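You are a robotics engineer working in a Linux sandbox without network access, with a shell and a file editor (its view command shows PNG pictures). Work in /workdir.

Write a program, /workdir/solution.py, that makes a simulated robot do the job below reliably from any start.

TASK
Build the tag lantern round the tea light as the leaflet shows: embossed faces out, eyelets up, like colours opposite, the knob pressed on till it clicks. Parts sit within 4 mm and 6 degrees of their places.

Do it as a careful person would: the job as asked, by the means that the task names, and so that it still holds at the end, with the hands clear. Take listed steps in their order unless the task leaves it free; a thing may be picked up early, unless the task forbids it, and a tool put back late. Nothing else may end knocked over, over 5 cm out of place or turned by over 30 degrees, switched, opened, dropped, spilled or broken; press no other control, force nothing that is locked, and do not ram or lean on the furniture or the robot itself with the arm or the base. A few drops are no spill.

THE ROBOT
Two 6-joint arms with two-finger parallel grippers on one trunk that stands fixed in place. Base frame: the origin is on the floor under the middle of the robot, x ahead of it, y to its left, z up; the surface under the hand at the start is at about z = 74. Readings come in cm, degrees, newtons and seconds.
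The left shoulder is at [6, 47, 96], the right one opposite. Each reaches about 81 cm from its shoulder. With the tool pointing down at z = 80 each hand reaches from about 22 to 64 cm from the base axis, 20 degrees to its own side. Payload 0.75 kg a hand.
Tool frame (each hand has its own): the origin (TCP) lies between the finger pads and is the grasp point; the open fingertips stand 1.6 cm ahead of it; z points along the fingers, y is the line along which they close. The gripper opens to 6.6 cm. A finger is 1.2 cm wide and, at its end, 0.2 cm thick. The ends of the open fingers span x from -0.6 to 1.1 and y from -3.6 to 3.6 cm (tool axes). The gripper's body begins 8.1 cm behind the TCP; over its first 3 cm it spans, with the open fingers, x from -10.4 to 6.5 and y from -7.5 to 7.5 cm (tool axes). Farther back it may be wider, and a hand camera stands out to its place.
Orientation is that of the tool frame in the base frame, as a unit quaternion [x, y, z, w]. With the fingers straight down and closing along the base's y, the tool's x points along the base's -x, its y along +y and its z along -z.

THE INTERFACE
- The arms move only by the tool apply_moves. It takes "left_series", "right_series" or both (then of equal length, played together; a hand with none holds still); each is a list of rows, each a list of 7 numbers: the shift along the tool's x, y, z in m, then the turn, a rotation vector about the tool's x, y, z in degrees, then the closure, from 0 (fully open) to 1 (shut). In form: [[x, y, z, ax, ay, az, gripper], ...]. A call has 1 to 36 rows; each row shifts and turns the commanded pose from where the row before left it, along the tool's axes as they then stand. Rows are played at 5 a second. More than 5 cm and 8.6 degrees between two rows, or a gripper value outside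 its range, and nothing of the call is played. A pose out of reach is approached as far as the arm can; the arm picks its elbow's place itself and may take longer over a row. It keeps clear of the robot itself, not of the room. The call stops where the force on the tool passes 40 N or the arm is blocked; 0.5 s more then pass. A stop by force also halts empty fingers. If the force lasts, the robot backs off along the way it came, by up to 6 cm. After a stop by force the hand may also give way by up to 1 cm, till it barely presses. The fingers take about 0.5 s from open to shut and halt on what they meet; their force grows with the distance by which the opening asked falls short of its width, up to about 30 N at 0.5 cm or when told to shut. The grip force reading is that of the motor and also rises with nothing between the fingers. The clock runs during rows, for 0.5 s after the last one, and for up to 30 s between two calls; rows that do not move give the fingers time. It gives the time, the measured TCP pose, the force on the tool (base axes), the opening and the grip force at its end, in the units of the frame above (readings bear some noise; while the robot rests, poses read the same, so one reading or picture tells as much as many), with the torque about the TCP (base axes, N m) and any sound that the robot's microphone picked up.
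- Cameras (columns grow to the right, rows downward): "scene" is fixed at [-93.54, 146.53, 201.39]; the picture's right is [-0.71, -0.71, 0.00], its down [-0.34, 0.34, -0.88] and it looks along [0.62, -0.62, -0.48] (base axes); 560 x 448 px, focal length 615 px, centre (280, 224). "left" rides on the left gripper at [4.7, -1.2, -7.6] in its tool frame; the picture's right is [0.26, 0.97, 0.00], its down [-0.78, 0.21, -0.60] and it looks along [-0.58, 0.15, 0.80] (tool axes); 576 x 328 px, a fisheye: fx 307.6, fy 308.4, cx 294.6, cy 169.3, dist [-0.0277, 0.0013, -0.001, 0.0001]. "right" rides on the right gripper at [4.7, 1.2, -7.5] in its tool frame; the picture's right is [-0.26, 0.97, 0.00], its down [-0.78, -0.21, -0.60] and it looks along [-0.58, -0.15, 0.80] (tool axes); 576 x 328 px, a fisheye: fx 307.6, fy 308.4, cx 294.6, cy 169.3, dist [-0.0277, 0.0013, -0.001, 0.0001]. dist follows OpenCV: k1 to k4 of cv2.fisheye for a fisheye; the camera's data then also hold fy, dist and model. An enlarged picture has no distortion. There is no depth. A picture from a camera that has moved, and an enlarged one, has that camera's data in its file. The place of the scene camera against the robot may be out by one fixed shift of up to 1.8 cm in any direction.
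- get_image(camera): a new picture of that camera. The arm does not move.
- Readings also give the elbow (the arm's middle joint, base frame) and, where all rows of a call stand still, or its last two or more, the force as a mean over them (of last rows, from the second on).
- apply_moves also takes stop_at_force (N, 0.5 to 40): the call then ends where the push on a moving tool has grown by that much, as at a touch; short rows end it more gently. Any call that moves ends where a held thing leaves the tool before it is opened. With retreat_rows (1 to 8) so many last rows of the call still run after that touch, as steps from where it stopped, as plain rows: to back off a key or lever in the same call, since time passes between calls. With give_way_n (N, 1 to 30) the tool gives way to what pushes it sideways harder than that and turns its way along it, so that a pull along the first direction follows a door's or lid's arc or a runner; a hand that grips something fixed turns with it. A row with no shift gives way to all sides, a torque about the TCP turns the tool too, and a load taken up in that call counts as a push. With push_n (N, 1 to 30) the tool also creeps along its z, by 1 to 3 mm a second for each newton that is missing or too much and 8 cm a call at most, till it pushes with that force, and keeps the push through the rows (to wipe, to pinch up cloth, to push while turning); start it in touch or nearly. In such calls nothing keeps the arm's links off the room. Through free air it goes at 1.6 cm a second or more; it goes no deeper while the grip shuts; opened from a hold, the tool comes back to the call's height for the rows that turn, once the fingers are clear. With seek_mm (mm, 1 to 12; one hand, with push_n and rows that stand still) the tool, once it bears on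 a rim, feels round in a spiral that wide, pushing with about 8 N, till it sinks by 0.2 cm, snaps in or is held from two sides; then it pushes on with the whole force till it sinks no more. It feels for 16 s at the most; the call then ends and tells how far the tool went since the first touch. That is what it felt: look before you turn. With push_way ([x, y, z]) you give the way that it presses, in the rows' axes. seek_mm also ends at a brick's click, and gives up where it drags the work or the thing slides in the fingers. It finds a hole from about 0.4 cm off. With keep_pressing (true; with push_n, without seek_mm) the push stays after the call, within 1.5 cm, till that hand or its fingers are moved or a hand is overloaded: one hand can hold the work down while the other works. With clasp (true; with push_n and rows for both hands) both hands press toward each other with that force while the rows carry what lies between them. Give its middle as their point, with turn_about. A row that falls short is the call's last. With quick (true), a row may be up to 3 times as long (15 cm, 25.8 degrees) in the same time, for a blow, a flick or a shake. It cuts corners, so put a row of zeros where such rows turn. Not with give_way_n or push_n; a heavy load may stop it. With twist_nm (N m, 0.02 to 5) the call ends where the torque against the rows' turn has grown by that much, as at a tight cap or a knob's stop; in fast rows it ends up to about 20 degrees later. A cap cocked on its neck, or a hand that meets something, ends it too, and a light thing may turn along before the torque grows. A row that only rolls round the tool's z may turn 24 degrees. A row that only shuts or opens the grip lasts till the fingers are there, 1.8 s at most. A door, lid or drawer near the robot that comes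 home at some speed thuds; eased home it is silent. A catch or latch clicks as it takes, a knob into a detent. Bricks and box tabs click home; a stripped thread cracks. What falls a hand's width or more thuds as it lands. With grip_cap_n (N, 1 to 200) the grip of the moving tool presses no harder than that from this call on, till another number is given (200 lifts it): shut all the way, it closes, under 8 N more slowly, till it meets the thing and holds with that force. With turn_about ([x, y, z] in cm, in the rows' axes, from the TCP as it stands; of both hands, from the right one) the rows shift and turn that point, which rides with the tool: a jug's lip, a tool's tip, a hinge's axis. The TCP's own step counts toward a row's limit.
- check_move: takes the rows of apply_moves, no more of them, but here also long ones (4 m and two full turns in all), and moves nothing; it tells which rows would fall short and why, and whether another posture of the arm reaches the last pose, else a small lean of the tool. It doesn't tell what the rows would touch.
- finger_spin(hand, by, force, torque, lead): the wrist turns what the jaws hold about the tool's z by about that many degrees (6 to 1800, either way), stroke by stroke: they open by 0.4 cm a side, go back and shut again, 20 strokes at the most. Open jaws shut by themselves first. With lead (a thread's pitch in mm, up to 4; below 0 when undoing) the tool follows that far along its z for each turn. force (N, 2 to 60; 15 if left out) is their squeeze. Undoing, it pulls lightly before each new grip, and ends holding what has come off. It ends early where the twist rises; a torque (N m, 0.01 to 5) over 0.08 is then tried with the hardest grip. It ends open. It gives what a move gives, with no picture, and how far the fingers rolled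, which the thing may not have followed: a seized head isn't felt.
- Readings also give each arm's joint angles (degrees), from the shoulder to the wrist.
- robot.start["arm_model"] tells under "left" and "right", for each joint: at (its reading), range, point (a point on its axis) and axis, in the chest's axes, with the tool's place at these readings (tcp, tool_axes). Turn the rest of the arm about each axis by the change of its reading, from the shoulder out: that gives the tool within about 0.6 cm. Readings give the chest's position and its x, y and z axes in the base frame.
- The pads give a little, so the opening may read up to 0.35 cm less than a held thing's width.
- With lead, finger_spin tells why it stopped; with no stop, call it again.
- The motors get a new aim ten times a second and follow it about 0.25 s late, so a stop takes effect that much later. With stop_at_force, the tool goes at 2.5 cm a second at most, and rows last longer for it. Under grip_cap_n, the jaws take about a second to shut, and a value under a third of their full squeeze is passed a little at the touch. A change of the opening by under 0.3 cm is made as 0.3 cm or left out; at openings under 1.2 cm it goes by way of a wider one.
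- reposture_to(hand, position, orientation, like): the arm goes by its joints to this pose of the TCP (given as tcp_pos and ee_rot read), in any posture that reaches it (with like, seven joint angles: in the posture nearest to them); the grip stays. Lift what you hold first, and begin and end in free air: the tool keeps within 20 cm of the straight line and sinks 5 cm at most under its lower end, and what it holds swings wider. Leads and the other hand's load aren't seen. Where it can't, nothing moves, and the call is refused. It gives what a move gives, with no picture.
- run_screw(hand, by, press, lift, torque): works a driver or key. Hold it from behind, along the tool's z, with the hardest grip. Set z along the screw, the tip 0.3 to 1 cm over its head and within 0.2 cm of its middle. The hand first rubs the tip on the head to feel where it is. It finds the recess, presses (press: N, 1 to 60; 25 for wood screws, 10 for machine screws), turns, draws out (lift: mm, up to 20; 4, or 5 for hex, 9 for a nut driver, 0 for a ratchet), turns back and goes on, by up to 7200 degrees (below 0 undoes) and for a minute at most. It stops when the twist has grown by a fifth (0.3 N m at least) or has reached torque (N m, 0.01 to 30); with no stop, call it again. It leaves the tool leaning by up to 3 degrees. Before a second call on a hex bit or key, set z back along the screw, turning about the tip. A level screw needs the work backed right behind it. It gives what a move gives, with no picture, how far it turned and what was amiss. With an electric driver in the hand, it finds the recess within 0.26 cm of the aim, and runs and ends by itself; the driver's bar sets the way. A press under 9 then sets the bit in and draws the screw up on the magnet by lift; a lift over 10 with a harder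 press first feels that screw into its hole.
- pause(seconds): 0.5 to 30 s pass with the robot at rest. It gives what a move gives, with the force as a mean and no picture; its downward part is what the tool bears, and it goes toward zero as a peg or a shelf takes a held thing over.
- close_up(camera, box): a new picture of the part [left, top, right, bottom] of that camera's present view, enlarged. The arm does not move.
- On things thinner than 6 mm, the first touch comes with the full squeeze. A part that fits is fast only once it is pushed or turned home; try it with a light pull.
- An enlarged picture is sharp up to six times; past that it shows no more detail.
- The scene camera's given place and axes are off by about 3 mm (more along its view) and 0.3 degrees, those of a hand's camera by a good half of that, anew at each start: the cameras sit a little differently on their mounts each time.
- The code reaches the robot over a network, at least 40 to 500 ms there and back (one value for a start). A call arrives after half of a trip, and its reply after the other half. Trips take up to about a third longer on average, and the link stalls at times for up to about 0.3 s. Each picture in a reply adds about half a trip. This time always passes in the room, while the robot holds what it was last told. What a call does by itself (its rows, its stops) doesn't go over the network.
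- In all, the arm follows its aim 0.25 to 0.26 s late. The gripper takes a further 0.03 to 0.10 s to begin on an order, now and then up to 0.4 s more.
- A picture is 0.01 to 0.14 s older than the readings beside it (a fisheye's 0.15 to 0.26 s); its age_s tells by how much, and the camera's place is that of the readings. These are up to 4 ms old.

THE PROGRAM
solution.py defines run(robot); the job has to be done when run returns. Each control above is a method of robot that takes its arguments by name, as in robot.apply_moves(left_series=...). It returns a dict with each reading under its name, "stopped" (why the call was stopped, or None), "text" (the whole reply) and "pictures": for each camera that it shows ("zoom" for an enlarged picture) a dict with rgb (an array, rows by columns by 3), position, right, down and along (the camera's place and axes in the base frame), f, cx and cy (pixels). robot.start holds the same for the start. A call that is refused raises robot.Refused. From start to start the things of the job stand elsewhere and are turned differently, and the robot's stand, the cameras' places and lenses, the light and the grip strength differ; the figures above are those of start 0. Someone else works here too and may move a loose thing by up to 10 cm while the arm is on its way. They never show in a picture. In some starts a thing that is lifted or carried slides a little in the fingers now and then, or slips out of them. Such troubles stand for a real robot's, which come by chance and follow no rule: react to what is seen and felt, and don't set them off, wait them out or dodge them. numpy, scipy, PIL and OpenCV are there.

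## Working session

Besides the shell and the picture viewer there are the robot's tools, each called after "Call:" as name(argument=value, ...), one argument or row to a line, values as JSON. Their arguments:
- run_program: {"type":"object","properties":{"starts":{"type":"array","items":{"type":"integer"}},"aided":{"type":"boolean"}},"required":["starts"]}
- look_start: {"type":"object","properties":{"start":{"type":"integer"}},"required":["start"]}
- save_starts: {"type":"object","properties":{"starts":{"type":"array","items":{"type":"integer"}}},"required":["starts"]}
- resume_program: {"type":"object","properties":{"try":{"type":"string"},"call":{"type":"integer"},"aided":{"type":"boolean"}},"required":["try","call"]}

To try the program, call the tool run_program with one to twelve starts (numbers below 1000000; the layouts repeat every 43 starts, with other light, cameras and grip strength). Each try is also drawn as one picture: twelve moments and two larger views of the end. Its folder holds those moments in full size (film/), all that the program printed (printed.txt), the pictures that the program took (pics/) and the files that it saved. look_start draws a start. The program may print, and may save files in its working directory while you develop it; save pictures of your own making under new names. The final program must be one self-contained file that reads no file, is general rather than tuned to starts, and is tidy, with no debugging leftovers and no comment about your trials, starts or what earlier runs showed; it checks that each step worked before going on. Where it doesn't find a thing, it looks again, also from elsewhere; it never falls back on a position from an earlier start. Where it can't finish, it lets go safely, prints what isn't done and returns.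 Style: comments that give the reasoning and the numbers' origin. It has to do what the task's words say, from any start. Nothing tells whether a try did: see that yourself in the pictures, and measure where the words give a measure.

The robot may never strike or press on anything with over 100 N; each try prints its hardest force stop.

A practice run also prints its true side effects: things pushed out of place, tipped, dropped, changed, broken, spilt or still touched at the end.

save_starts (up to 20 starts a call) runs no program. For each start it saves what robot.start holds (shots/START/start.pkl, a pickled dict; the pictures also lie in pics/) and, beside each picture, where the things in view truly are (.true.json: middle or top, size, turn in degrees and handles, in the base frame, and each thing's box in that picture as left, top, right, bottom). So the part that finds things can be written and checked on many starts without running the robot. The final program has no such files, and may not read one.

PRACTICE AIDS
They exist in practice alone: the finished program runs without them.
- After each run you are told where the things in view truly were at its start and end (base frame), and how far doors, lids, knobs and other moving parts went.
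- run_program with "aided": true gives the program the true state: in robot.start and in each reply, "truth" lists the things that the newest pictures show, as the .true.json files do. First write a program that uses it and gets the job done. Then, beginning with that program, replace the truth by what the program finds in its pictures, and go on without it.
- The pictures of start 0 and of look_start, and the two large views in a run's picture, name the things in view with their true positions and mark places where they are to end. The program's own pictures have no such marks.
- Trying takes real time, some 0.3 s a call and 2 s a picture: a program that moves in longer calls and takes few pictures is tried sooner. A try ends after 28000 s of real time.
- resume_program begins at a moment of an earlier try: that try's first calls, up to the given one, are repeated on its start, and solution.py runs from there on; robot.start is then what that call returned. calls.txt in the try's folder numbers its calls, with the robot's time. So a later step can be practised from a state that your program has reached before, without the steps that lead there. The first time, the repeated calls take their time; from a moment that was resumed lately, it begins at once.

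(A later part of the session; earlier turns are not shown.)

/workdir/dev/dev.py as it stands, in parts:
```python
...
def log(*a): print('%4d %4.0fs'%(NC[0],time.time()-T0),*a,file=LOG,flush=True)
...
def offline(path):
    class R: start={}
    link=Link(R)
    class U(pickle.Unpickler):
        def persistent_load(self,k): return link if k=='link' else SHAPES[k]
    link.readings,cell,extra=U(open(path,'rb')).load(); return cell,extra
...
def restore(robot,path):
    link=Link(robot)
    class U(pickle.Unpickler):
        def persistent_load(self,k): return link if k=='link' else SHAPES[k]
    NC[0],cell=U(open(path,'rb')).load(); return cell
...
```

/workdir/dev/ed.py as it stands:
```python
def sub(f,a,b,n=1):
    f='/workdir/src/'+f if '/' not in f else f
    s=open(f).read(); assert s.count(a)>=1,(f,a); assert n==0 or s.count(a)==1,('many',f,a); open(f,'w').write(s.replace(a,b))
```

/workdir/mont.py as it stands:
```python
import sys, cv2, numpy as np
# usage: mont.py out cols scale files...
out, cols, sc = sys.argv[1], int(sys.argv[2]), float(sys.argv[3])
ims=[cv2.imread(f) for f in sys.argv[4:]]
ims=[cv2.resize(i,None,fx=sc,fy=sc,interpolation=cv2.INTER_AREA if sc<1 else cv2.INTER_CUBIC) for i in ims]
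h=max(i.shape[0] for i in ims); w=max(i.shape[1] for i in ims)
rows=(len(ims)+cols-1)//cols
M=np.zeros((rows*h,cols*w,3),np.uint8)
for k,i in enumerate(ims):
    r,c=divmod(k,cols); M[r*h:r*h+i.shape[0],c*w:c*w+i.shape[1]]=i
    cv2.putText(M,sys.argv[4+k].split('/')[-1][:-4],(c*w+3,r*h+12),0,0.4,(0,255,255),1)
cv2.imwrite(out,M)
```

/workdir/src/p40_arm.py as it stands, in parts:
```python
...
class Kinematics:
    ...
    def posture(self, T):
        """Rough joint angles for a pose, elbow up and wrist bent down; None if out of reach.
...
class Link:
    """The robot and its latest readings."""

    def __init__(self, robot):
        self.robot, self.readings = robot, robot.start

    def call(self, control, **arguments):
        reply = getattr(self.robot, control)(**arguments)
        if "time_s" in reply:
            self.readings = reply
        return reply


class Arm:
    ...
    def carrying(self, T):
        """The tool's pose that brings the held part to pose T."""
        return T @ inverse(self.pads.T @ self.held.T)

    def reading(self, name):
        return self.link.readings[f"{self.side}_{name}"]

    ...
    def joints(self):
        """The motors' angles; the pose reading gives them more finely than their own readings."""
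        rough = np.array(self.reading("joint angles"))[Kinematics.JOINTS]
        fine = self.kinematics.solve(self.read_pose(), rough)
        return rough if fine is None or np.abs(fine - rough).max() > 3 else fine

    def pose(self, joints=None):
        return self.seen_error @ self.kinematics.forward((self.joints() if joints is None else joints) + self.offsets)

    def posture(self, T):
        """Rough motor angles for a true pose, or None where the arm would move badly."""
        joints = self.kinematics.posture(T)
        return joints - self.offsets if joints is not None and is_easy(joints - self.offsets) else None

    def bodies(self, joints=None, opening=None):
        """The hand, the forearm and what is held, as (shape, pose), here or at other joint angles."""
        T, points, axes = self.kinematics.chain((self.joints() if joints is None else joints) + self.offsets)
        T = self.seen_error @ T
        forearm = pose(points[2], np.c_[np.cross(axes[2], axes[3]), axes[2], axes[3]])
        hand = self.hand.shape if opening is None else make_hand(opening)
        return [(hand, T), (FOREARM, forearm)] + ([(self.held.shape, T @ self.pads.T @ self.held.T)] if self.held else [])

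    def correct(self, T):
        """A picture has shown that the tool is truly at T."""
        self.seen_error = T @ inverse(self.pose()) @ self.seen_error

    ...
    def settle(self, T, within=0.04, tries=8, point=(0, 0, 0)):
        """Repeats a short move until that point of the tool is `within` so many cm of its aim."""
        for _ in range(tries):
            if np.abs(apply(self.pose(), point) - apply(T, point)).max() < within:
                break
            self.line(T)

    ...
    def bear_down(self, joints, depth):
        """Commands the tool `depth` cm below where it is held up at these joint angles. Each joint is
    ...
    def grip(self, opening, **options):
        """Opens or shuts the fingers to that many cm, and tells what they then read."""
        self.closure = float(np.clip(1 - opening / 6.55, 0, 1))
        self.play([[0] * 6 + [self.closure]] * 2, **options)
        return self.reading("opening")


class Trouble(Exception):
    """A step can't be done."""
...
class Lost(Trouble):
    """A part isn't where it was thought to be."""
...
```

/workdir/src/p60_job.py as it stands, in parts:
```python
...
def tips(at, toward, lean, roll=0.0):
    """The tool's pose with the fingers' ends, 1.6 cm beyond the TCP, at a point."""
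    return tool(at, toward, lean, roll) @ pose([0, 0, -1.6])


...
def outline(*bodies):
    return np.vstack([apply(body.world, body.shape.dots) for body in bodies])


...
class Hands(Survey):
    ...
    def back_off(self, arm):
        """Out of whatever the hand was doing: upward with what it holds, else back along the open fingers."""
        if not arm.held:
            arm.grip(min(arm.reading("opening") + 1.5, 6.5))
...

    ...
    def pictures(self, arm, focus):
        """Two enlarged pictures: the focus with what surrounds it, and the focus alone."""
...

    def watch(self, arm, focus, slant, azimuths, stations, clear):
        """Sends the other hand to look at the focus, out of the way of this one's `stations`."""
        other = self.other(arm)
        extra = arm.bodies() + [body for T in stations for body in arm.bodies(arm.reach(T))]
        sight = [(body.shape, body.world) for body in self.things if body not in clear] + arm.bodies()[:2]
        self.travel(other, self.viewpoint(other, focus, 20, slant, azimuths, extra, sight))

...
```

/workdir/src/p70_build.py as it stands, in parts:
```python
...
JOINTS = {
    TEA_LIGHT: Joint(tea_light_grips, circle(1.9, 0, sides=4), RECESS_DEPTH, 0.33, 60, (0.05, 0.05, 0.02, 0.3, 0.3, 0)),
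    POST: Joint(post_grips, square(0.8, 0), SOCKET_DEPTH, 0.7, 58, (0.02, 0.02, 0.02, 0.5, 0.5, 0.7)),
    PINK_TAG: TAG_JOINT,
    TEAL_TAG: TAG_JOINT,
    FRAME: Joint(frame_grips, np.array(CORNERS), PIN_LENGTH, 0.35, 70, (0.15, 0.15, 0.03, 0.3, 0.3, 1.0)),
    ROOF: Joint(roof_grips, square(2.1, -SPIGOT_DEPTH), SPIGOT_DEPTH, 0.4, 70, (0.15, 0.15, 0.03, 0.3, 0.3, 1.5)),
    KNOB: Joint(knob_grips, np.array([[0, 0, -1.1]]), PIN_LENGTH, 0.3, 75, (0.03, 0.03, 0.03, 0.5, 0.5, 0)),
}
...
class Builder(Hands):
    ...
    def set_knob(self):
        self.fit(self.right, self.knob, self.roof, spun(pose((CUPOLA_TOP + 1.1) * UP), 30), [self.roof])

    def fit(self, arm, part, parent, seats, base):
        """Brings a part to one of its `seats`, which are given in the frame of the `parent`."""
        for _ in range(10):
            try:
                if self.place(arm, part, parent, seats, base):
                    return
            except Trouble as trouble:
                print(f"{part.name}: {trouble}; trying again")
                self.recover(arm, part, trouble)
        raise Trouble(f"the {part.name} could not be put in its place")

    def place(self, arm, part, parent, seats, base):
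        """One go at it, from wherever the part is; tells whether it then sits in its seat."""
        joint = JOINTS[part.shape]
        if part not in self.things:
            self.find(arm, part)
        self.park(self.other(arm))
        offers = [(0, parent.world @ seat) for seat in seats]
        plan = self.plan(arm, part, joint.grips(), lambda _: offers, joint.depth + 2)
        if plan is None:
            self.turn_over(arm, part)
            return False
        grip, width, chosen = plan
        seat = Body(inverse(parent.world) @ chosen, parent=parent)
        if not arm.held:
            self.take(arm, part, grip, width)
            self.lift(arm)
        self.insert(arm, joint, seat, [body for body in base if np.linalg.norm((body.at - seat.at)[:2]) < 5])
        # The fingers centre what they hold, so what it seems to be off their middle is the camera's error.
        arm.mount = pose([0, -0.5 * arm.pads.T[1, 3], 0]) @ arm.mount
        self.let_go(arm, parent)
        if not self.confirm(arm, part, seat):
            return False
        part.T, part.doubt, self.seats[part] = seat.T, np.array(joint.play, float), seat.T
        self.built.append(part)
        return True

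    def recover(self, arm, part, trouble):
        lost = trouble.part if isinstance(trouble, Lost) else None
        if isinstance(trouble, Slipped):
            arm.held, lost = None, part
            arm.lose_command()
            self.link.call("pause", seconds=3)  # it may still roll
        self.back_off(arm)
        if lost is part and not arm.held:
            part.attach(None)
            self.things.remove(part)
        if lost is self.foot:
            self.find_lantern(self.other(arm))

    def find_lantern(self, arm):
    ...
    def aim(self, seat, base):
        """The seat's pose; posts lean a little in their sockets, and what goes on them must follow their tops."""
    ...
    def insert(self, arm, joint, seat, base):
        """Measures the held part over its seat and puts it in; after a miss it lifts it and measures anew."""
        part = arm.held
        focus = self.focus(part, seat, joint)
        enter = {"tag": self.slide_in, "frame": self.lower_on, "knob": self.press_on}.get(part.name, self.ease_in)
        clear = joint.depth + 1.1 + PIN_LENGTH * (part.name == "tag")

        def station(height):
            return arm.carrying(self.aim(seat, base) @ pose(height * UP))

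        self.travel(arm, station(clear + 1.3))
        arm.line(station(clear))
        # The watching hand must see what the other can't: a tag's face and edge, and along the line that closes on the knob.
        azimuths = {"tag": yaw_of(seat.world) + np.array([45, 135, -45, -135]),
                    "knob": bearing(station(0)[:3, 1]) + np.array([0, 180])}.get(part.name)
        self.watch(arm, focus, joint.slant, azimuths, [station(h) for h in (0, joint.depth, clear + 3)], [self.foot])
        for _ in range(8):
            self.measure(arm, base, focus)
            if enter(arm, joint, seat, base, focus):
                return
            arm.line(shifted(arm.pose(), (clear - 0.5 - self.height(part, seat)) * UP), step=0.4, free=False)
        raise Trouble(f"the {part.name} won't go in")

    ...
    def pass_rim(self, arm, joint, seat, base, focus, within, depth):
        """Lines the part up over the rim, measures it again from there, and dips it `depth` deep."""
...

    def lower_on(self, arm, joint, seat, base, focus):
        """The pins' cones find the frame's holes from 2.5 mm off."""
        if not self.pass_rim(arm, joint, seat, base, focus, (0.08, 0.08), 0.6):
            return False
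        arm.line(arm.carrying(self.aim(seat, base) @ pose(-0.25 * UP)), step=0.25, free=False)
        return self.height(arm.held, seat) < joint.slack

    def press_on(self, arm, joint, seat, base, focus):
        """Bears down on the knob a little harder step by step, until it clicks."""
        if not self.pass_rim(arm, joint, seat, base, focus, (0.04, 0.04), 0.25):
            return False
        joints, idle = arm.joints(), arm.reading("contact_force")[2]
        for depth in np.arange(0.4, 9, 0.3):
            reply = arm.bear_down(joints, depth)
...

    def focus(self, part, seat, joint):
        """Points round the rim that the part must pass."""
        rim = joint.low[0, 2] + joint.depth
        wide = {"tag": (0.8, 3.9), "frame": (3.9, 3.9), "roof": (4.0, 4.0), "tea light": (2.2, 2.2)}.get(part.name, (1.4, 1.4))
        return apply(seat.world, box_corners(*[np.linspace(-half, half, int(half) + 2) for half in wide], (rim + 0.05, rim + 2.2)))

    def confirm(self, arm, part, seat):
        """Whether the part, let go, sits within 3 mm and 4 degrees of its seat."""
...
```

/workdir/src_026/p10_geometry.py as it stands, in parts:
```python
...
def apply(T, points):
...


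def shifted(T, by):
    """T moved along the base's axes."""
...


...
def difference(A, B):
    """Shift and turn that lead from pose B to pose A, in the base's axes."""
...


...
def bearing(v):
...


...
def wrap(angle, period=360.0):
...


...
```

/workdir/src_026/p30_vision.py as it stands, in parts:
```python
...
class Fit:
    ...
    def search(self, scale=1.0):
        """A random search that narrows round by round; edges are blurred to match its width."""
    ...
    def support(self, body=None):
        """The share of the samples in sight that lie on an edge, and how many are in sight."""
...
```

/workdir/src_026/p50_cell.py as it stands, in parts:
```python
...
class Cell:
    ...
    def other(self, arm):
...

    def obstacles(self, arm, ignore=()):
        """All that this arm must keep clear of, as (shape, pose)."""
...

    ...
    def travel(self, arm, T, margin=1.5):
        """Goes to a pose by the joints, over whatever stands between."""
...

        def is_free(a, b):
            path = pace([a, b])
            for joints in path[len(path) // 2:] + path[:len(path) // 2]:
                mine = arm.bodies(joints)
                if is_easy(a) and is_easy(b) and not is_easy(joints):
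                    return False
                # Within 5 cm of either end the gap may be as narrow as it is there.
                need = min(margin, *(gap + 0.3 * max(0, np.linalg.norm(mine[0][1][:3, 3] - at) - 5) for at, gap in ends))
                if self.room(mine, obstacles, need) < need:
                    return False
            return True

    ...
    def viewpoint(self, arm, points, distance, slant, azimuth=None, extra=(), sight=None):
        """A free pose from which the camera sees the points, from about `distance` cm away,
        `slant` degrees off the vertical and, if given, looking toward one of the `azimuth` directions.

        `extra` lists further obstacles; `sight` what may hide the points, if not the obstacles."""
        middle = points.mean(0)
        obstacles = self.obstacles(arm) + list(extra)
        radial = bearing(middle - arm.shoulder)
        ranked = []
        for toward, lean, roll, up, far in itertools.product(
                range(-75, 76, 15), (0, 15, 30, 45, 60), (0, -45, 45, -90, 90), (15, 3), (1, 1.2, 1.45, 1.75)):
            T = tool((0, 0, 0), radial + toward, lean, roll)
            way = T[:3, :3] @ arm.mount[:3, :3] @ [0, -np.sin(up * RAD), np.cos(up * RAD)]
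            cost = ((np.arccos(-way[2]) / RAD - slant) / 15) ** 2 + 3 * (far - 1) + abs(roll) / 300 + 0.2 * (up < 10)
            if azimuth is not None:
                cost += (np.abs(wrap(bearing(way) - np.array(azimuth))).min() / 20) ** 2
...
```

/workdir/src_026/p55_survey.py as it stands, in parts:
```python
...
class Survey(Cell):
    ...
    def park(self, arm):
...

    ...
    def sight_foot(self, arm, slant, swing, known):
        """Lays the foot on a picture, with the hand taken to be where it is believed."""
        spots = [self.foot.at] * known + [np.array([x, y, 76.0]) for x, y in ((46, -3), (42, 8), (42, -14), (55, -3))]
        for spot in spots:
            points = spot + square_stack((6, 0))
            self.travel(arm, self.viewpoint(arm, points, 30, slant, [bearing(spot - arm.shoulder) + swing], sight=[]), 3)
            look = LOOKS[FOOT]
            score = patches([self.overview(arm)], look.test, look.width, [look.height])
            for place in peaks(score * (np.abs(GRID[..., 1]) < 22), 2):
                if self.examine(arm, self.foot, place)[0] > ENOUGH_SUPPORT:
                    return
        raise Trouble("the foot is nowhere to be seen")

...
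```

```bash
cd /workdir && tail -n +13 runs/028_start10/log.txt | head -50 | cut -c1-200
```

```text
 720   35s plan right knob pick lean 1 toward 45 x [-1.   -0.01 -0.01] seat lean 0 toward 170 x [-0.36 -0.93  0.  ] [35.26 -5.64 92.88] tilt 0 q [  3.  30. 107.  -2.  40.   3.] [ 56.  32.  65.  -2.  8
 726   38s   at grip [ 0.89 67.  ] knob at [ 47.01 -45.47  75.63] yaw 2 tilt 0.4 | err [-1.29  0.13  0.53] yaw -38 true tilt 0
 726   38s   settled [0.27 0.74 0.17] mm
 727   38s took [ 0.27 67.  ] open 1.82 F [-0.4, 0.2, 1.8] knob at [ 47.02 -45.4   75.61] yaw 1 tilt 0.5 | err [-1.28 -0.    0.41] yaw -37 true tilt 1
 728   39s   touchy line miss [-0.13  0.05 -0.23  0.14  0.35  0.01] F [-0.2, -0.7, -3.9] 
 729   40s == checkpoint lift729
 734   46s   side 0.69 foot at [35.25 -5.63 75.1 ] yaw 99 tilt 0.0 | err [-1.05 -0.13  0.  ] yaw -1 true tilt 0
 736   48s   measure rel [-0.22 -0.12  0.76] [-0.3  1.8 -0.9] sup [0.0, 0.0, 0.89, 0.7, 0.86, 0.87, 0.85, 0.85] pads [ 0.01  0.13 -0.1 ] [-0.4  0.8  0.1] tops []
 738   50s   touchy line miss [ 0.08 -0.08 -0.07 -0.58 -0.4  -0.04] F [3.2, 5.4, -1.1] 
 740   51s   side 0.71 foot at [35.28 -5.61 75.1 ] yaw 100 tilt 0.0 | err [-1.02 -0.11  0.  ] yaw -0 true tilt 0
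 742   53s   measure rel [-0.04 -0.11  0.22] [-0.1  0.4 -0.1] sup [0.0, 0.0, 0.89, 0.72, 0.84, 0.86, 0.86, 0.86] pads [ 0.01  0.12 -0.09] [-0.7  0.8  0.2] tops []
 764   67s   lined up [[-0.1, -0.9]] rel [-0.   -0.09  0.33] [-0.3 -0.5  0. ]
 765   69s   dipped rel [-0.06 -0.22 -0.02] [-0.5 -0.1 -0. ] F [-2.4, -3.6, 0.5]
 766   70s   touchy line miss [ 0.05  0.    0.01 -0.06 -0.31  0.03] F [2.6, 3.5, -2.1] 
 768   72s   side 0.67 foot at [35.36 -5.55 75.1 ] yaw 100 tilt 0.0 | err [-0.94 -0.05  0.  ] yaw 0 true tilt 0
 770   75s   measure rel [-0.03 -0.26  0.62] [-1.7 -1.2  0.3] sup [0.0, 0.0, 0.89, 0.77, 0.87, 0.85, 0.83, 0.57] pads [ 0.05  0.15 -0.11] [ 0.1 -0.2  0.1] tops []
 772   77s   touchy line miss [-0.   -0.06  0.14 -0.06 -0.19  0.09] F [-4.7, -6.5, -1.7] 
 774   79s   side 0.65 foot at [35.37 -5.58 75.1 ] yaw 101 tilt 0.0 | err [-0.93 -0.08  0.  ] yaw 1 true tilt 0
 776   81s   measure rel [-0.08 -0.02  0.45] [ 0.2  1.  -0.1] sup [0.0, 0.0, 0.93, 0.7, 0.94, 0.84, 0.81, 0.84] pads [ 0.02  0.14 -0.1 ] [-0.3  0.7  0.2] tops []
 800   98s   lined up [[-0.3, -0.6]] rel [-0.02 -0.06  0.26] [-0.2 -0.3 -0.1]
 801   99s   dipped rel [ 0.05 -0.19 -0.  ] [-0.5 -0.3 -0.1] F [1.0, 0.8, 4.3]
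 802  100s   touchy line miss [-0.03 -0.05 -0.22 -0.22  0.13  0.03] F [-0.3, -1.2, -3.5] 
 804  102s   side 0.66 foot at [35.4  -5.59 75.1 ] yaw 101 tilt 0.0 | err [-0.9  -0.09  0.  ] yaw 1 true tilt 0
 806  104s   measure rel [-0.01 -0.19  0.38] [-0.5 -0.1 -0. ] sup [0.0, 0.0, 0.92, 0.73, 0.91, 0.85, 0.82, 0.83] pads [ 0.02  0.14 -0.1 ] [-0.3  0.6  0.2] tops []
 808  106s   touchy line miss [ 0.13 -0.02  0.06 -0.1  -0.2  -0.01] F [2.6, 3.0, 1.9] 
 810  108s   side 0.69 foot at [35.4  -5.63 75.1 ] yaw 101 tilt 0.0 | err [-0.9  -0.13  0.  ] yaw 1 true tilt 0
 812  110s   measure rel [ 0.   -0.12  0.36] [-0.1  0.2 -0.2] sup [0.0, 0.0, 0.92, 0.7, 0.91, 0.83, 0.83, 0.85] pads [ 0.02  0.14 -0.11] [-0.4  0.7  0.3] tops []
 820  115s   lined up [[-0.0, -0.6]] rel [ 0.02 -0.06  0.49] [-0.3 -0.6 -0.2]
 821  116s   dipped rel [ 0.04 -0.15 -0.03] [-0.3 -0.2 -0.1] F [-1.7, -1.7, 0.9]
 822  117s   touchy line miss [-0.08 -0.08 -0.08 -0.22  0.12  0.04] F [0.3, -0.3, -3.8] 
 824  118s   side 0.68 foot at [35.39 -5.65 75.1 ] yaw 102 tilt 0.0 | err [-0.91 -0.15  0.  ] yaw 2 true tilt 0
 826  121s   measure rel [-0.06 -0.09  0.51] [-0.5 -0.1 -0.1] sup [0.0, 0.0, 0.94, 0.78, 0.93, 0.84, 0.84, 0.84] pads [ 0.03  0.15 -0.11] [-0.1  0.6  0.4] tops []
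 828  122s   touchy line miss [ 0.09 -0.09  0.06 -0.21 -0.52  0.02] F [-5.1, -7.6, -1.1] 
 830  123s   side 0.68 foot at [35.39 -5.69 75.1 ] yaw 102 tilt 0.0 | err [-0.91 -0.19  0.  ] yaw 2 true tilt 0
 832  125s   measure rel [-0.06 -0.12  0.38] [-0.3  0.1  0. ] sup [0.0, 0.0, 0.88, 0.75, 0.91, 0.83, 0.83, 0.81] pads [ 0.03  0.14 -0.12] [-0.3  0.7  0.5] tops []
 846  133s   lined up [[-0.4, -0.1]] rel [-0.02 -0.02  0.31] [-0.1 -0.4 -0.1]
 847  134s   dipped rel [ 0.11 -0.07  0.01] [-0.1 -0.5 -0. ] F [0.1, 0.3, 1.8]
 848  134s   touchy line miss [-0.07 -0.08 -0.16 -0.39  0.14 -0.05] F [-1.9, -0.3, -3.0] 
 850  136s   side 0.68 foot at [35.39 -5.72 75.1 ] yaw 102 tilt 0.0 | err [-0.91 -0.22  0.  ] yaw 2 true tilt 0
 852  137s   measure rel [ 0.03 -0.04  0.43] [-0.3 -0.3 -0.1] sup [0.0, 0.0, 0.95, 0.74, 0.9, 0.81, 0.83, 0.86] pads [ 0.03  0.15 -0.11] [-0.1  0.6  0.5] tops []
 854  139s   touchy line miss [ 0.13  0.03  0.12  0.4  -0.47 -0.11] F [1.1, 2.2, 2.8] 
 856  140s   side 0.68 foot at [35.39 -5.75 75.1 ] yaw 103 tilt 0.0 | err [-0.91 -0.25  0.  ] yaw 3 true tilt 0
 858  142s   measure rel [ 0.06 -0.11  0.44] [-0.3 -0.1 -0.2] sup [0.0, 0.0, 0.94, 0.77, 0.91, 0.85, 0.83, 0.87] pads [ 0.02  0.14 -0.12] [-0.3  0.8  0.6] tops []
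 867  147s   lined up [[0.2, 0.2]] rel [0.03 0.02 0.38] [-0.1 -0.4  0. ]
 868  148s   dipped rel [ 0.02  0.01 -0.24] [ 0.1  0.2 -0.1] F [-3.0, -4.3, 0.3]
 869  149s   bear 0.4 [ 0.03  0.04 -0.    0.17 -0.02  0.16] F [1.9, 2.7, 1.4] [-0.07, 0.04, -0.02]  []
 870  150s   bear 0.7 [-0.02 -0.06 -0.15 -0.07  0.09 -0.01] F [-1.2, -1.6, 0.1] [0.09, -0.06, -0.04]  []
 871  151s   bear 1.0 [-0.01 -0.05 -0.2  -0.07  0.09 -0.01] F [0.3, 0.4, 1.3] [0.06, -0.05, 0.0]  []
 872  152s   bear 1.3 [-0.02 -0.08 -0.43 -0.06  0.09  0.13] F [3.2, 3.9, 4.4] [-0.07, 0.08, -0.01]  []
 873  153s   bear 1.6 [-0.1  -0.18 -0.43 -0.46  0.22 -0.02] F [-1.8, -2.4, 5.0] [-0.04, 0.07, -0.03]  []
```

```bash
cd /workdir && tail -n +63 runs/028_start10/log.txt | head -24 | cut -c1-220; awk '$1>=743 && $1<=765' runs/028_start10/moves.txt | cut -c1-150 | sed 's/apply_moves right//' | cut -d' ' -f1,7- | head -12;  grep -h "heard\|click" runs/028_start10/moves.txt | cut -c1-400
```

```text
 874  154s   bear 1.9 [-0.08 -0.17 -0.44 -0.3   0.2  -0.03] F [-3.5, -3.7, 5.7] [0.05, 0.03, -0.02]  []
 875  155s   bear 2.2 [-0.07 -0.14 -0.46 -0.44  0.38 -0.01] F [-3.9, -4.5, 7.4] [0.12, 0.01, 0.0]  []
 876  156s   bear 2.5 [-0.02 -0.09 -0.46 -0.37  0.29 -0.02] F [-0.1, -0.5, 10.5] [0.0, 0.07, -0.02]  []
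 877  158s   bear 2.8 [-0.03 -0.11 -0.47 -0.37  0.29 -0.02] F [-2.1, -3.3, 11.8] [0.06, 0.01, -0.01]  []
 878  159s   bear 3.1 [ 0.01 -0.06 -0.48 -0.27  0.36 -0.01] F [2.2, 2.4, 17.8] [-0.1, 0.16, -0.05]  []
 879  160s   bear 3.4 [-0.02 -0.1  -0.57 -0.37  0.29 -0.02] F [2.4, 3.0, 16.8] [-0.09, 0.13, -0.03]  ['heard: snap']
 880  161s   bear 3.7 [ 0.   -0.13 -0.71 -0.59  0.4   0.14] F [-0.5, -0.4, 16.8] [0.08, 0.11, 0.04]  []
 881  162s   bear 4.0 [-0.04 -0.16 -0.8  -0.76  0.42 -0.03] F [1.7, 1.1, 18.8] [-0.02, 0.12, 0.05]  []
 882  163s   bear 4.3 [-0.04 -0.14 -0.82 -0.7   0.33 -0.1 ] F [0.8, 2.2, 20.4] [-0.04, 0.17, 0.0]  []
 883  164s   bear 0.1 [-0.03 -0.    0.04 -0.09 -0.07  0.16] F [1.2, 2.6, 0.2] [-0.02, 0.08, -0.02]  []
 884  166s   touchy line miss [-0.03 -0.03 -0.21 -0.16  0.03 -0.06] F [-0.3, -0.8, -2.9] 
 886  167s !! RECOVER knob Lost("the foot isn't where it should be") ['fit:138', 'place:161', 'insert:215', 'measure:258', 'side_views:249']
 886  167s    support [  0.29 723.  ]
 887  168s   touchy line miss [-0.1  -0.09 -0.27 -0.36  0.31  0.12] F [0.6, -1.0, -4.9] 
 888  171s !! travel the left arm was held up on its way (None)
 888  171s Traceback (most recent call last):
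  File "/workdir/src/p70_build.py", line 138, in fit
    if self.place(arm, part, parent, seats, base):
       ~~~~~~~~~~^^^^^^^^^^^^^^^^^^^^^^^^^^^^^^^^
  File "/workdir/src/p70_build.py", line 161, in place
    self.insert(arm, joint, seat, [body for body in base if np.linalg.norm((body.at - seat.at)[:2]) < 5])
    ~~~~~~~~~~~^^^^^^^^^^^^^^^^^^^^^^^^^^^^^^^^^^^^^^^^^^^^^^^^^^^^^^^^^^^^^^^^^^^^^^^^^^^^^^^^^^^^^^^^^^
  File "/workdir/dev/dev.py", line 55, in w
    g(self,*a,**k); return f(self,*a,**k)
743 [36.22, -4.58, 94.78] q [55.8, 31.7, 0.0, 65.4, -3.3, 78.8, -12.9] F [3.0, 3.9, 1.5] op 1.82  []
744 [36.09, -4.71, 94.94] q [55.8, 31.4, 0.0, 65.7, -3.3, 79.0, -12.9] F [4.2, 6.5, -0.4] op 1.82  []
745 [36.17, -4.62, 95.15] q [55.8, 31.2, 0.0, 65.6, -3.3, 78.6, -12.9] F [2.8, 4.9, -2.0] op 1.82  []
746 [36.12, -4.7, 95.2] q [55.8, 31.1, 0.0, 65.6, -3.3, 78.9, -12.9] F [-0.8, -1.5, -1.7] op 1.82  []
747 [36.19, -4.59, 95.19] q [55.8, 31.1, 0.0, 65.6, -3.3, 78.6, -12.8] F [5.2, 6.6, 1.3] op 1.82  []
748 [36.08, -4.76, 95.21] q [55.8, 31.1, 0.0, 65.6, -3.3, 79.2, -12.8] F [-2.5, -4.3, -2.3] op 1.82  []
749 [36.01, -4.71, 95.26] q [55.8, 31.1, 0.0, 65.5, -3.0, 79.2, -12.8] F [-1.9, -2.1, -2.1] op 1.82  []
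750 [36.16, -4.5, 95.3] q [55.8, 31.1, 0.0, 65.5, -3.0, 78.5, -13.2] F [1.6, 2.2, -0.8] op 1.82  []
751 [36.22, -4.57, 95.3] q [55.8, 31.1, 0.0, 65.5, -3.4, 78.6, -12.6] F [5.0, 6.6, 0.6] op 1.82  []
752 [36.13, -4.51, 95.31] q [55.8, 31.1, 0.0, 65.5, -3.1, 78.6, -13.0] F [4.9, 7.8, 1.5] op 1.82  []
753 [36.03, -4.67, 95.42] q [55.8, 31.0, 0.0, 65.3, -3.1, 79.3, -13.0] F [-2.9, -4.3, -3.5] op 1.82  []
754 [36.06, -4.65, 95.34] q [55.8, 31.0, 0.0, 65.5, -3.1, 79.1, -13.0] F [2.6, 4.8, 0.0] op 1.82  []
879 apply_moves right 2 {} t 1266.0 [36.05, -4.63, 94.01] q [55.5, 32.3, 0.0, 65.9, -2.2, 78.5, -13.5] F [2.4, 3.0, 16.8] op 1.82  ['heard: snap']
```

```bash
cd /workdir && tail -3 runs/028_start10/moves.txt | cut -c1-300; grep " left " runs/028_start10/moves.txt | tail -4 | cut -c1-200; tail -22 runs/028_start10/log.txt | grep File; ls runs/028_start10/fail*; cat > /tmp/t.py <<'E'
import sys; sys.path.insert(0,'/workdir/dev')
from dev import *
import glob
c,(a,k)=offline(glob.glob('/workdir/runs/028_start10/fail*travel.pkl')[0])
arm,T=a[:2]; print(T[:3,3],arm.posture(T),arm.joints(),difference(arm.pose(),T),arm.lag.T)
E
cd /tmp && python t.py
```

```text
884 apply_moves right 6 {} t 1271.8 [35.97, -4.7, 95.2] q [55.6, 32.1, 0.0, 63.8, -2.5, 81.2, -13.3] F [-0.3, -0.8, -2.9] op 1.82  []
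887 apply_moves right 5 {} t 1274.0 [35.86, -4.81, 97.92] q [55.6, 31.6, 0.0, 59.4, -2.5, 86.5, -13.4] F [0.6, -1.0, -4.9] op 1.82  []
888 apply_moves left 23 {} t 1279.3 [29.59, 3.19, 97.1] q [61.0, 25.0, 0.0, 72.1, 1.7, 77.4, -15.2] F [-10.9, 13.1, 16.7] op 3.49  []
713 apply_moves left 3 {} t 1086.0 [32.36, 39.69, 104.98] q [13.8, -16.5, 0.0, 109.4, 2.4, 86.6, -5.3] F [3.9, -2.6, 1.6] op 3.49  []
720 apply_moves left 3 {} t 1116.5 [32.29, 39.96, 105.07] q [13.6, -16.7, 0.0, 109.4, 1.9, 86.7, -5.2] F [-3.8, 1.7, -2.8] op 3.49  []
732 apply_moves left 35 {} t 1142.6 [22.51, -0.53, 96.72] q [84.0, 15.0, 0.0, 99.7, -50.5, 47.9, 84.7] F [-0.5, 6.1, 0.9] op 3.49  []
888 apply_moves left 23 {} t 1279.3 [29.59, 3.19, 97.1] q [61.0, 25.0, 0.0, 72.1, 1.7, 77.4, -15.2] F [-10.9, 13.1, 16.7] op 3.49  []
  File "/workdir/dev/dev.py", line 55, in w
  File "/workdir/src/p70_build.py", line 182, in recover
  File "/workdir/src/p70_build.py", line 185, in find_lantern
  File "/workdir/src/p55_survey.py", line 118, in sight_foot
  File "/workdir/dev/dev.py", line 134, in w
  File "/workdir/src/p50_cell.py", line 93, in travel
  File "/workdir/src/p40_arm.py", line 221, in follow
runs/028_start10/fail_696_plan.pkl
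runs/028_start10/fail_888_travel.pkl
[29.68  4.5  93.67] [ 59.39  27.75  73.58   1.87  78.04 -15.19] [ 61.04  24.97  72.14   1.64  77.4  -15.13] [-0.83 -1.28  3.49 -4.23 -2.51 -1.59] [[0.   0.   0.   0.   0.   0.  ]
 [0.21 0.18 0.23 0.06 0.34 0.22]]
```

```bash
cd /workdir && cat > /tmp/e.py <<'E'
import sys; sys.path.insert(0,'/workdir/dev')
from ed import sub
def cut(f,a,b,new):
    f='/workdir/src/'+f; s=open(f).read(); i=s.index(a); j=s.index(b,i) if b else len(s); open(f,'w').write(s[:i]+new+s[j:])
sub('p50_cell.py','''        obstacles = self.obstacles(arm) + list(extra)
''','''        obstacles = self.obstacles(arm) + self.other(arm).bodies() + list(extra)
''')
sub('p60_job.py','''extra = arm.bodies() + [body for T''','''extra = [body for T''')
sub('p50_cell.py','''        def is_free(a, b):''','''        if ends[1][1] < -0.3:
            raise Trouble(f"there is no room for the {arm.side} hand at {np.round(T[:3, 3])}")

        def is_free(a, b):''')
sub('p40_arm.py','''        self.robot, self.readings = robot, robot.start
''','''        self.robot, self.readings, self.clicked = robot, robot.start, False
''')
sub('p40_arm.py','''            self.readings = reply
''','''            self.readings = reply
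        self.clicked |= any(line.startswith("heard") and ("snap" in line or "click" in line)
                            for line in reply["text"].splitlines())
''')
sub('p40_arm.py','''    """The robot and its latest readings."""''','''    """The robot, its latest readings, and whether it has heard something click home."""''')
cut('p70_build.py','    def lower_on','    def focus','''    def lower_on(self, arm, joint, seat, base, focus):
        """The pins' cones find the frame's holes from 2.5 mm off, the knob's from 1.3 mm. A part that
        comes to rest on a tip is nudged a few times, too lightly to shift the lantern."""
        part = arm.held
        self.pass_rim(arm, joint, seat, base, focus, (0.05, 0.05), 0.5)
        for _ in range(5):
            if self.height(part, seat) < joint.depth - 0.25:
                arm.line(arm.carrying(self.aim(seat, base) @ pose(-0.15 * UP)), step=0.25, free=False)
                break
            arm.line(arm.carrying(self.aim(seat, base) @ pose((joint.depth - 0.4) * UP)), free=False)
        return self.height(part, seat) < joint.slack or self.link.clicked

''')
sub('p70_build.py','''"knob": self.press_on}''','''"knob": self.lower_on}''')
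sub('p70_build.py','''np.array([[0, 0, -1.1]]), PIN_LENGTH, 0.3, 75, (0.03, 0.03, 0.03, 0.5, 0.5, 0))''','''np.array([[0, 0, -1.1]]), PIN_LENGTH, 0.4, 75, (0.03, 0.03, 0.1, 0.5, 0.5, 0))''')
sub('p70_build.py','''[self.roof])

    def fit(''','''[self.roof])
        for _ in range(5):
            if self.link.clicked:
                return
            try:
                self.press_knob(self.right)
            except Trouble as trouble:
                print(f"knob: {trouble}; trying again")
                self.back_off(self.right)
        if not self.link.clicked:
            raise Trouble("the knob is on its pin but has not clicked")

    def press_knob(self, arm):
        """With the shut fingertips, since between them it would slide at about the 15 N that it needs.
        The push grows by some 1.5 N a step, until the click or well short of the robot's 40 N limit."""
        knob, top = self.knob, apply(self.knob.world, 1.1 * UP)
        toward = min(range(-180, 180, 30), key=lambda way: abs(wrap(way - bearing(top - arm.shoulder))))
        self.park(self.other(arm))
        self.travel(arm, tips(top + 3.5 * UP, toward, 0))
        arm.grip(0)
        for height in (1.0, 0.4):
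            fit = Fit(self.pictures(arm, outline(knob)), self.landmarks + [knob], [arm.hand]).search(2).run()
            if fit.support(self.roof)[0] < 0.4:
                raise Lost(self.roof)
            arm.correct(arm.hand.T)
            arm.line(tips(top + height * UP, toward, 0))
        arm.settle(tips(top + 0.4 * UP, toward, 0), 0.12)
        arm.line(tips(top - 0.2 * UP, toward, 0), step=0.3, free=False)
        joints = arm.joints()
        for depth in np.arange(0.8, 6.5, 0.3):
            stopped = arm.bear_down(joints, depth)["stopped"]
            slid = np.linalg.norm(difference(arm.pose(), arm.pose(joints))[:2]) > 0.5
            if self.link.clicked or stopped or slid or arm.reading("contact_force")[2] > 33:
                break
        arm.bear_down(arm.joints(), 0)
        arm.line(shifted(arm.pose(), 4 * UP), step=0.8, free=False)

    def fit(''')
sub('p70_build.py','''        joint = JOINTS[part.shape]
        if part not in self.things:''','''        joint, self.link.clicked = JOINTS[part.shape], False
        if part not in self.things:''')
sub('p70_build.py','''        if not self.confirm(arm, part, seat):''','''        if not (self.link.clicked or self.confirm(arm, part, seat)):''')
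sub('p70_build.py','''        for _ in range(10):
            try:
                if self.place(arm, part, parent, seats, base):
                    return
            except Trouble as trouble:
                print(f"{part.name}: {trouble}; trying again")
                self.recover(arm, part, trouble)
''','''        trouble = None
        for _ in range(12):
            try:
                if trouble:
                    self.recover(arm, part, trouble)
                trouble = None
                if self.place(arm, part, parent, seats, base):
                    return
            except Trouble as new:
                print(f"{part.name}: {new}; trying again")
                trouble = new
''')
sub('p70_build.py','''        if lost is self.foot:
''','''        if lost is self.foot:
            self.park(arm)
''')
sub('p70_build.py','''        if lost is part and not arm.held:''','''        if lost is part and not arm.held and part in self.things:''')
sub('p70_build.py','''        raise Trouble("the foot is nowhere''','',0) if False else None
sub('p55_survey.py','''        raise Trouble("the foot is nowhere to be seen")''','''        raise Lost(self.foot)''')
E
python /tmp/e.py && cd dev && python -c "import dev" && rm -f log.txt moves.txt && cd .. && cat > solution.py <<'E'
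import sys; sys.path.insert(0,'/workdir/dev')
from dev import *
def run(robot):
    try:
        c=restore(robot,'/workdir/runs/028_start10/cp_lift729.pkl')
        c.set_knob()
        for arm in (c.right,c.left): c.park(arm)
    except Exception: log(traceback.format_exc())
E
```

```text
(no output)
```

Call:
resume_program(
  try="028_start10",
  call=729,
  aided=true,
)

```text
start 10: the program ran to its end; ended at 1485 s after 285 calls; force stops 0; side effects: none; picture: runs/029_start10/film.png
truly, at the start (base frame, cm): lantern foot middle [38.7, -4.3, 75.1], turned 88.0 degrees; battery tea light middle [45.5, 23.1, 76.6], turned 59.0 degrees; grooved post middle [56.0, 34.8, 81.5], turned -86.0 degrees; grooved post middle [56.4, 28.8, 81.5], turned -86.0 degrees; grooved post middle [56.8, 22.8, 81.5], turned -86.0 degrees; grooved post middle [57.2, 16.9, 81.5], turned -86.0 degrees; pink pierced tag middle [49.0, -23.0, 80.2], turned -90.0 degrees; teal pierced tag middle [49.0, -34.0, 80.2], turned -90.0 degrees; pink pierced tag middle [55.0, -34.0, 80.2], turned -90.0 degrees; teal pierced tag middle [55.0, -23.0, 80.2], turned -90.0 degrees; lantern top frame middle [42.4, 37.7, 75.6], turned -155.0 degrees; copper roof middle [33.8, -32.2, 77.5], turned -159.0 degrees; roof knob middle [42.0, -48.1, 75.0], turned -8.0 degrees; lantern tag board middle [45.0, -28.5, 75.5], turned -90.0 degrees; lantern post board middle [48.1, 25.3, 75.1], turned -86.0 degrees; lantern leaflet middle [76.7, -5.0, 87.3], turned -92.0 degrees
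truly, at the end (base frame, cm): lantern foot middle [36.0, -6.1, 75.1], turned 97.0 degrees; grooved post middle [32.4, -3.4, 81.3], turned -173.0 degrees; grooved post middle [38.7, -2.6, 81.3], turned -83.0 degrees; grooved post middle [33.2, -9.7, 81.3], turned -173.0 degrees; grooved post middle [39.5, -8.9, 81.3], turned -173.0 degrees; teal pierced tag middle [36.4, -9.3, 81.6], turned 7.0 degrees; pink pierced tag middle [32.8, -6.6, 81.6], turned -83.0 degrees; teal pierced tag middle [35.6, -3.0, 81.6], turned -173.0 degrees; lantern top frame middle [36.0, -6.1, 87.7], turned 7.0 degrees; copper roof middle [36.0, -6.0, 90.0], turned -173.0 degrees; roof knob middle [36.0, -6.0, 92.9], turned 12.0 degrees; lantern tag board middle [44.6, -28.5, 75.5], turned -90.0 degrees; lantern post board middle [47.6, 25.4, 75.1], turned -86.0 degrees
knob: the foot isn't where it should be; trying again
knob: the foot isn't where it should be; trying again
knob: the foot isn't where it should be; trying again
knob: the foot isn't where it should be; trying again
knob: the foot isn't where it should be; trying again
knob: the foot isn't where it should be; trying again
knob: the foot isn't where it should be; trying again
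knob: the foot isn't where it should be; trying again
knob: the foot isn't where it should be; trying again
knob: the foot isn't where it should be; trying again
```

```bash
cd /workdir && grep -v "side 0" runs/029_start10/log.txt | head -50 | cut -c1-150
```

```text
 730   45s plan right knob pick lean 1 toward 110 x [-1.   -0.02  0.  ] seat lean 0 toward 170 x [-0.36 -0.93  0.  ] [35.26 -5.64 92.88] tilt 0 q [  3
 736   57s !! RECOVER knob Lost("the foot isn't where it should be") ['fit:177', 'place:200', 'insert:255', 'measure:258', 'side_views:249']
 736   57s    support [  0.2 467. ]
 737   58s   touchy line miss [ 0.13 -0.13 -0.41 -0.57 -0.36 -0.06] F [-0.7, 0.3, -2.6] 
 741   66s   examine foot [24.  -5.5] share 0.34
 742   67s   examine foot [34.  2.] share 0.15
 745   72s   examine foot [ 24. -10.] share 0.24
 746   73s   examine foot [38. -3.] share 0.41
 749   76s   examine foot [24.   1.5] share 0.23
 750   77s   examine foot [27.5 -0.5] share 0.21
 753   83s   examine foot [ 50.  -21.5] share 0.46
 754   84s   examine foot [ 34.  -21.5] share 0.53
 757   87s   examine foot [38. -8.] share 0.40
 758   89s   examine foot [43.  -7.5] share 0.28
 758   89s !! RECOVER knob Lost("the foot isn't where it should be") ['fit:175', 'recover:222', 'find_lantern:225', 'sight_foot:124']
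 758   89s    support [  0.28 111.  ]
 759   90s   touchy line miss [-0.06  0.02 -0.35  0.22  0.14 -0.  ] F [-3.4, -1.3, -4.4] 
 763   94s   examine foot [ 51.  -21.5] share 0.33
 764   95s   examine foot [ 27.5 -12. ] share 0.30
 767   98s   examine foot [ 24. -10.] share 0.26
 768   99s   examine foot [38.  -2.5] share 0.43
 771  103s   examine foot [24.   1.5] share 0.24
 772  104s   examine foot [24.  -2.5] share 0.31
 775  109s   examine foot [ 49.5 -21.5] share 0.35
 776  110s   examine foot [ 26.5 -21. ] share 0.36
 779  115s   examine foot [38.5 -8.5] share 0.33
 780  116s   examine foot [ 67.5 -12.5] share 0.49
 780  116s !! RECOVER knob Lost("the foot isn't where it should be") ['fit:175', 'recover:222', 'find_lantern:225', 'sight_foot:124']
 780  116s    support [ 0.49 79.  ]
 781  117s   touchy line miss [-0.09  0.06 -0.13  0.14 -0.09  0.23] F [0.3, 0.6, -4.5] 
 785  122s   examine foot [43.5 -0.5] share 0.00
 786  123s   examine foot [43.  -4.5] share 0.02
 789  128s   examine foot [24.  -9.5] share 0.23
 790  129s   examine foot [40.5 -2. ] share 0.30
 793  133s   examine foot [24.   1.5] share 0.26
 794  134s   examine foot [27.5 -0.5] share 0.21
 797  140s   examine foot [ 50.  -21.5] share 0.48
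 798  141s   examine foot [ 33.  -21.5] share 0.29
 801  145s   examine foot [38.  -8.5] share 0.34
 802  146s   examine foot [ 67.5 -12. ] share 0.43
 802  146s !! RECOVER knob Lost("the foot isn't where it should be") ['fit:175', 'recover:222', 'find_lantern:225', 'sight_foot:124']
 802  146s    support [ 0.43 74.  ]
 803  147s   touchy line miss [-0.05  0.06 -0.14  0.24  0.03  0.12] F [-0.5, 1.3, -3.2] 
 807  153s   examine foot [43.5 -1. ] share 0.00
 808  154s   examine foot [ 67.5 -17.5] share 0.49
 811  159s   examine foot [24.  -9.5] share 0.24
 812  160s   examine foot [38.  -2.5] share 0.30
 815  164s   examine foot [24.5  1.5] share 0.24
 816  165s   examine foot [30.5  3.5] share 0.13
 819  171s   examine foot [ 26.5 -20.5] share 0.36
```

```bash
cd /workdir && grep -v "side 0\|examine" runs/029_start10/log.txt | tail -42 | cut -c1-150; python mont.py /tmp/a.png 1 0.6 runs/029_start10/v0736*lost.jpg
```

```text
 802  146s    support [ 0.43 74.  ]
 803  147s   touchy line miss [-0.05  0.06 -0.14  0.24  0.03  0.12] F [-0.5, 1.3, -3.2] 
 824  179s !! RECOVER knob Lost("the foot isn't where it should be") ['fit:175', 'recover:222', 'find_lantern:225', 'sight_foot:124']
 824  179s    support [ 0.45 76.  ]
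 825  180s   touchy line miss [-0.13  0.05 -0.04  0.15 -0.21  0.12] F [-0.9, 0.1, -3.7] 
 844  209s !! RECOVER knob Lost("the foot isn't where it should be") ['fit:175', 'recover:222', 'find_lantern:225', 'sight_foot:124']
 844  209s    support [  0.35 128.  ]
 845  210s   touchy line miss [-0.11  0.06 -0.02  0.1   0.14  0.11] F [-0.6, 0.1, -3.7] 
 865  236s !! RECOVER knob Lost("the foot isn't where it should be") ['fit:175', 'recover:222', 'find_lantern:225', 'sight_foot:124']
 865  236s    support [  0.37 128.  ]
 866  237s   touchy line miss [-0.06  0.07 -0.01  0.27 -0.19  0.01] F [-0.6, 0.1, -4.2] 
 889  267s !! RECOVER knob Lost("the foot isn't where it should be") ['fit:175', 'recover:222', 'find_lantern:226', 'check_foot:100']
 889  267s    support [  0.14 120.  ]
 890  268s   touchy line miss [-0.11 -0.02 -0.2   0.11  0.13  0.12] F [-4.8, -1.2, -3.3] 
 911  289s !! RECOVER knob Lost("the foot isn't where it should be") ['fit:175', 'recover:222', 'find_lantern:225', 'sight_foot:124']
 911  289s    support [  0.38 128.  ]
 912  290s   touchy line miss [-0.06  0.06 -0.16  0.1   0.13  0.12] F [-4.5, -1.3, -3.7] 
 933  309s !! RECOVER knob Lost("the foot isn't where it should be") ['fit:175', 'recover:222', 'find_lantern:225', 'sight_foot:124']
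 933  309s    support [  0.37 128.  ]
 934  309s   touchy line miss [-0.07  0.01 -0.05  0.01  0.    0.12] F [0.7, -2.2, -4.2] 
 945  319s foot [ 0.96 91.  ] foot at [34.89 -6.29 75.1 ] yaw 7 tilt 0.0 | err [-1.11 -0.19 -0.  ] yaw -0 true tilt 0
 946  322s plan right knob pick lean 0 toward 118 x [-0.94 -0.34  0.  ] seat lean 0 toward 78 x [-0.39 -0.92 -0.01] [34.84 -6.35 92.88] tilt 0 q [ 16.
 953  332s   measure rel [-0.56 -0.07  0.87] [-0.2  0.7  0.5] sup [0.6, 0.0, 0.0, 0.0, 1.0, 0.92, 0.82, 0.83] pads [ 0.03  0.14 -0.1 ] [-0.2  0.3  0.1
 955  334s   touchy line miss [-0.   -0.06  0.05 -0.34 -0.18  0.1 ] F [-6.1, -7.9, -2.1] 
 959  337s   measure rel [-0.03 -0.02  0.39] [-0.5  0.4 -0. ] sup [0.0, 0.0, 0.0, 0.0, 1.0, 0.97, 0.83, 0.83] pads [ 0.03  0.15 -0.12] [0.  0.4 0.1] t
 983  351s   lined up [[-0.1, 0.2]] rel [0.02 0.01 0.62] [-0.2 -0.7 -0. ]
 984  352s   dipped rel [ 0.03 -0.12 -0.42] [-0.3  0.3 -0.1] F [-1.1, -1.8, 0.9]
 985  355s   touchy line miss [ 0.1   0.04  0.32  0.02 -0.41 -0.01] F [4.8, 7.9, 2.8] 
 991  360s confirm True [ 0.01 -0.04  0.13] [-0.6  0.1  0.5] [  0.86 202.  ] knob at [35.25 -5.88 93.03] yaw 67 tilt 0.6 | err [-0.85  0.12  0.03] yaw
 991  360s == checkpoint 13
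1001  368s   settled [ 0.29  0.12 -0.28] mm
1002  369s   touchy line miss [ 0.01  0.07  0.19  0.22 -0.13 -0.31] F [1.3, 2.3, 2.9] 
1003  371s   bear 0.8 [ 0.02 -0.08  0.01 -0.2  -0.11 -0.  ] F [-1.9, -2.4, 3.6] [0.03, 0.07, -0.01]  []
1004  372s   bear 1.1 [ 0.09 -0.01  0.02 -0.09 -0.31  0.15] F [3.2, 5.6, 8.8] [-0.1, 0.14, -0.02]  []
1005  373s   bear 1.4 [ 0.09 -0.02  0.01  0.01 -0.26  0.15] F [0.8, 2.7, 9.4] [-0.08, 0.05, -0.04]  []
1006  375s   bear 1.7 [-0.01 -0.1  -0.   -0.2  -0.11  0.15] F [-1.6, -2.2, 9.3] [-0.01, 0.03, -0.04]  []
1007  376s   bear 2.0 [ 0.01 -0.05 -0.02  0.01 -0.26  0.14] F [3.0, 4.6, 13.6] [-0.14, 0.13, -0.03]  []
1008  377s   bear 2.3 [-0.03 -0.14 -0.04 -0.15  0.05 -0.01] F [-2.6, -2.7, 11.4] [0.04, 0.03, 0.07]  []
1009  379s   bear 2.6 [-0.04 -0.12 -0.06 -0.15  0.05 -0.01] F [-0.2, -0.4, 14.6] [-0.03, 0.11, -0.06]  []
1010  380s   bear 2.9 [-0.04 -0.06 -0.13 -0.21 -0.11 -0.02] F [0.7, 2.9, 17.8] [-0.06, 0.23, -0.01]  ['heard: snap']
1011  382s   bear 0.0 [ 0.01 -0.03  0.06 -0.2  -0.11  0.16] F [-2.3, -2.2, -0.1] [0.07, 0.03, 0.02]  []
1012  383s   touchy line miss [ 0.14  0.07  0.13  0.18 -0.54 -0.11] F [3.9, 6.4, 0.6] 
```

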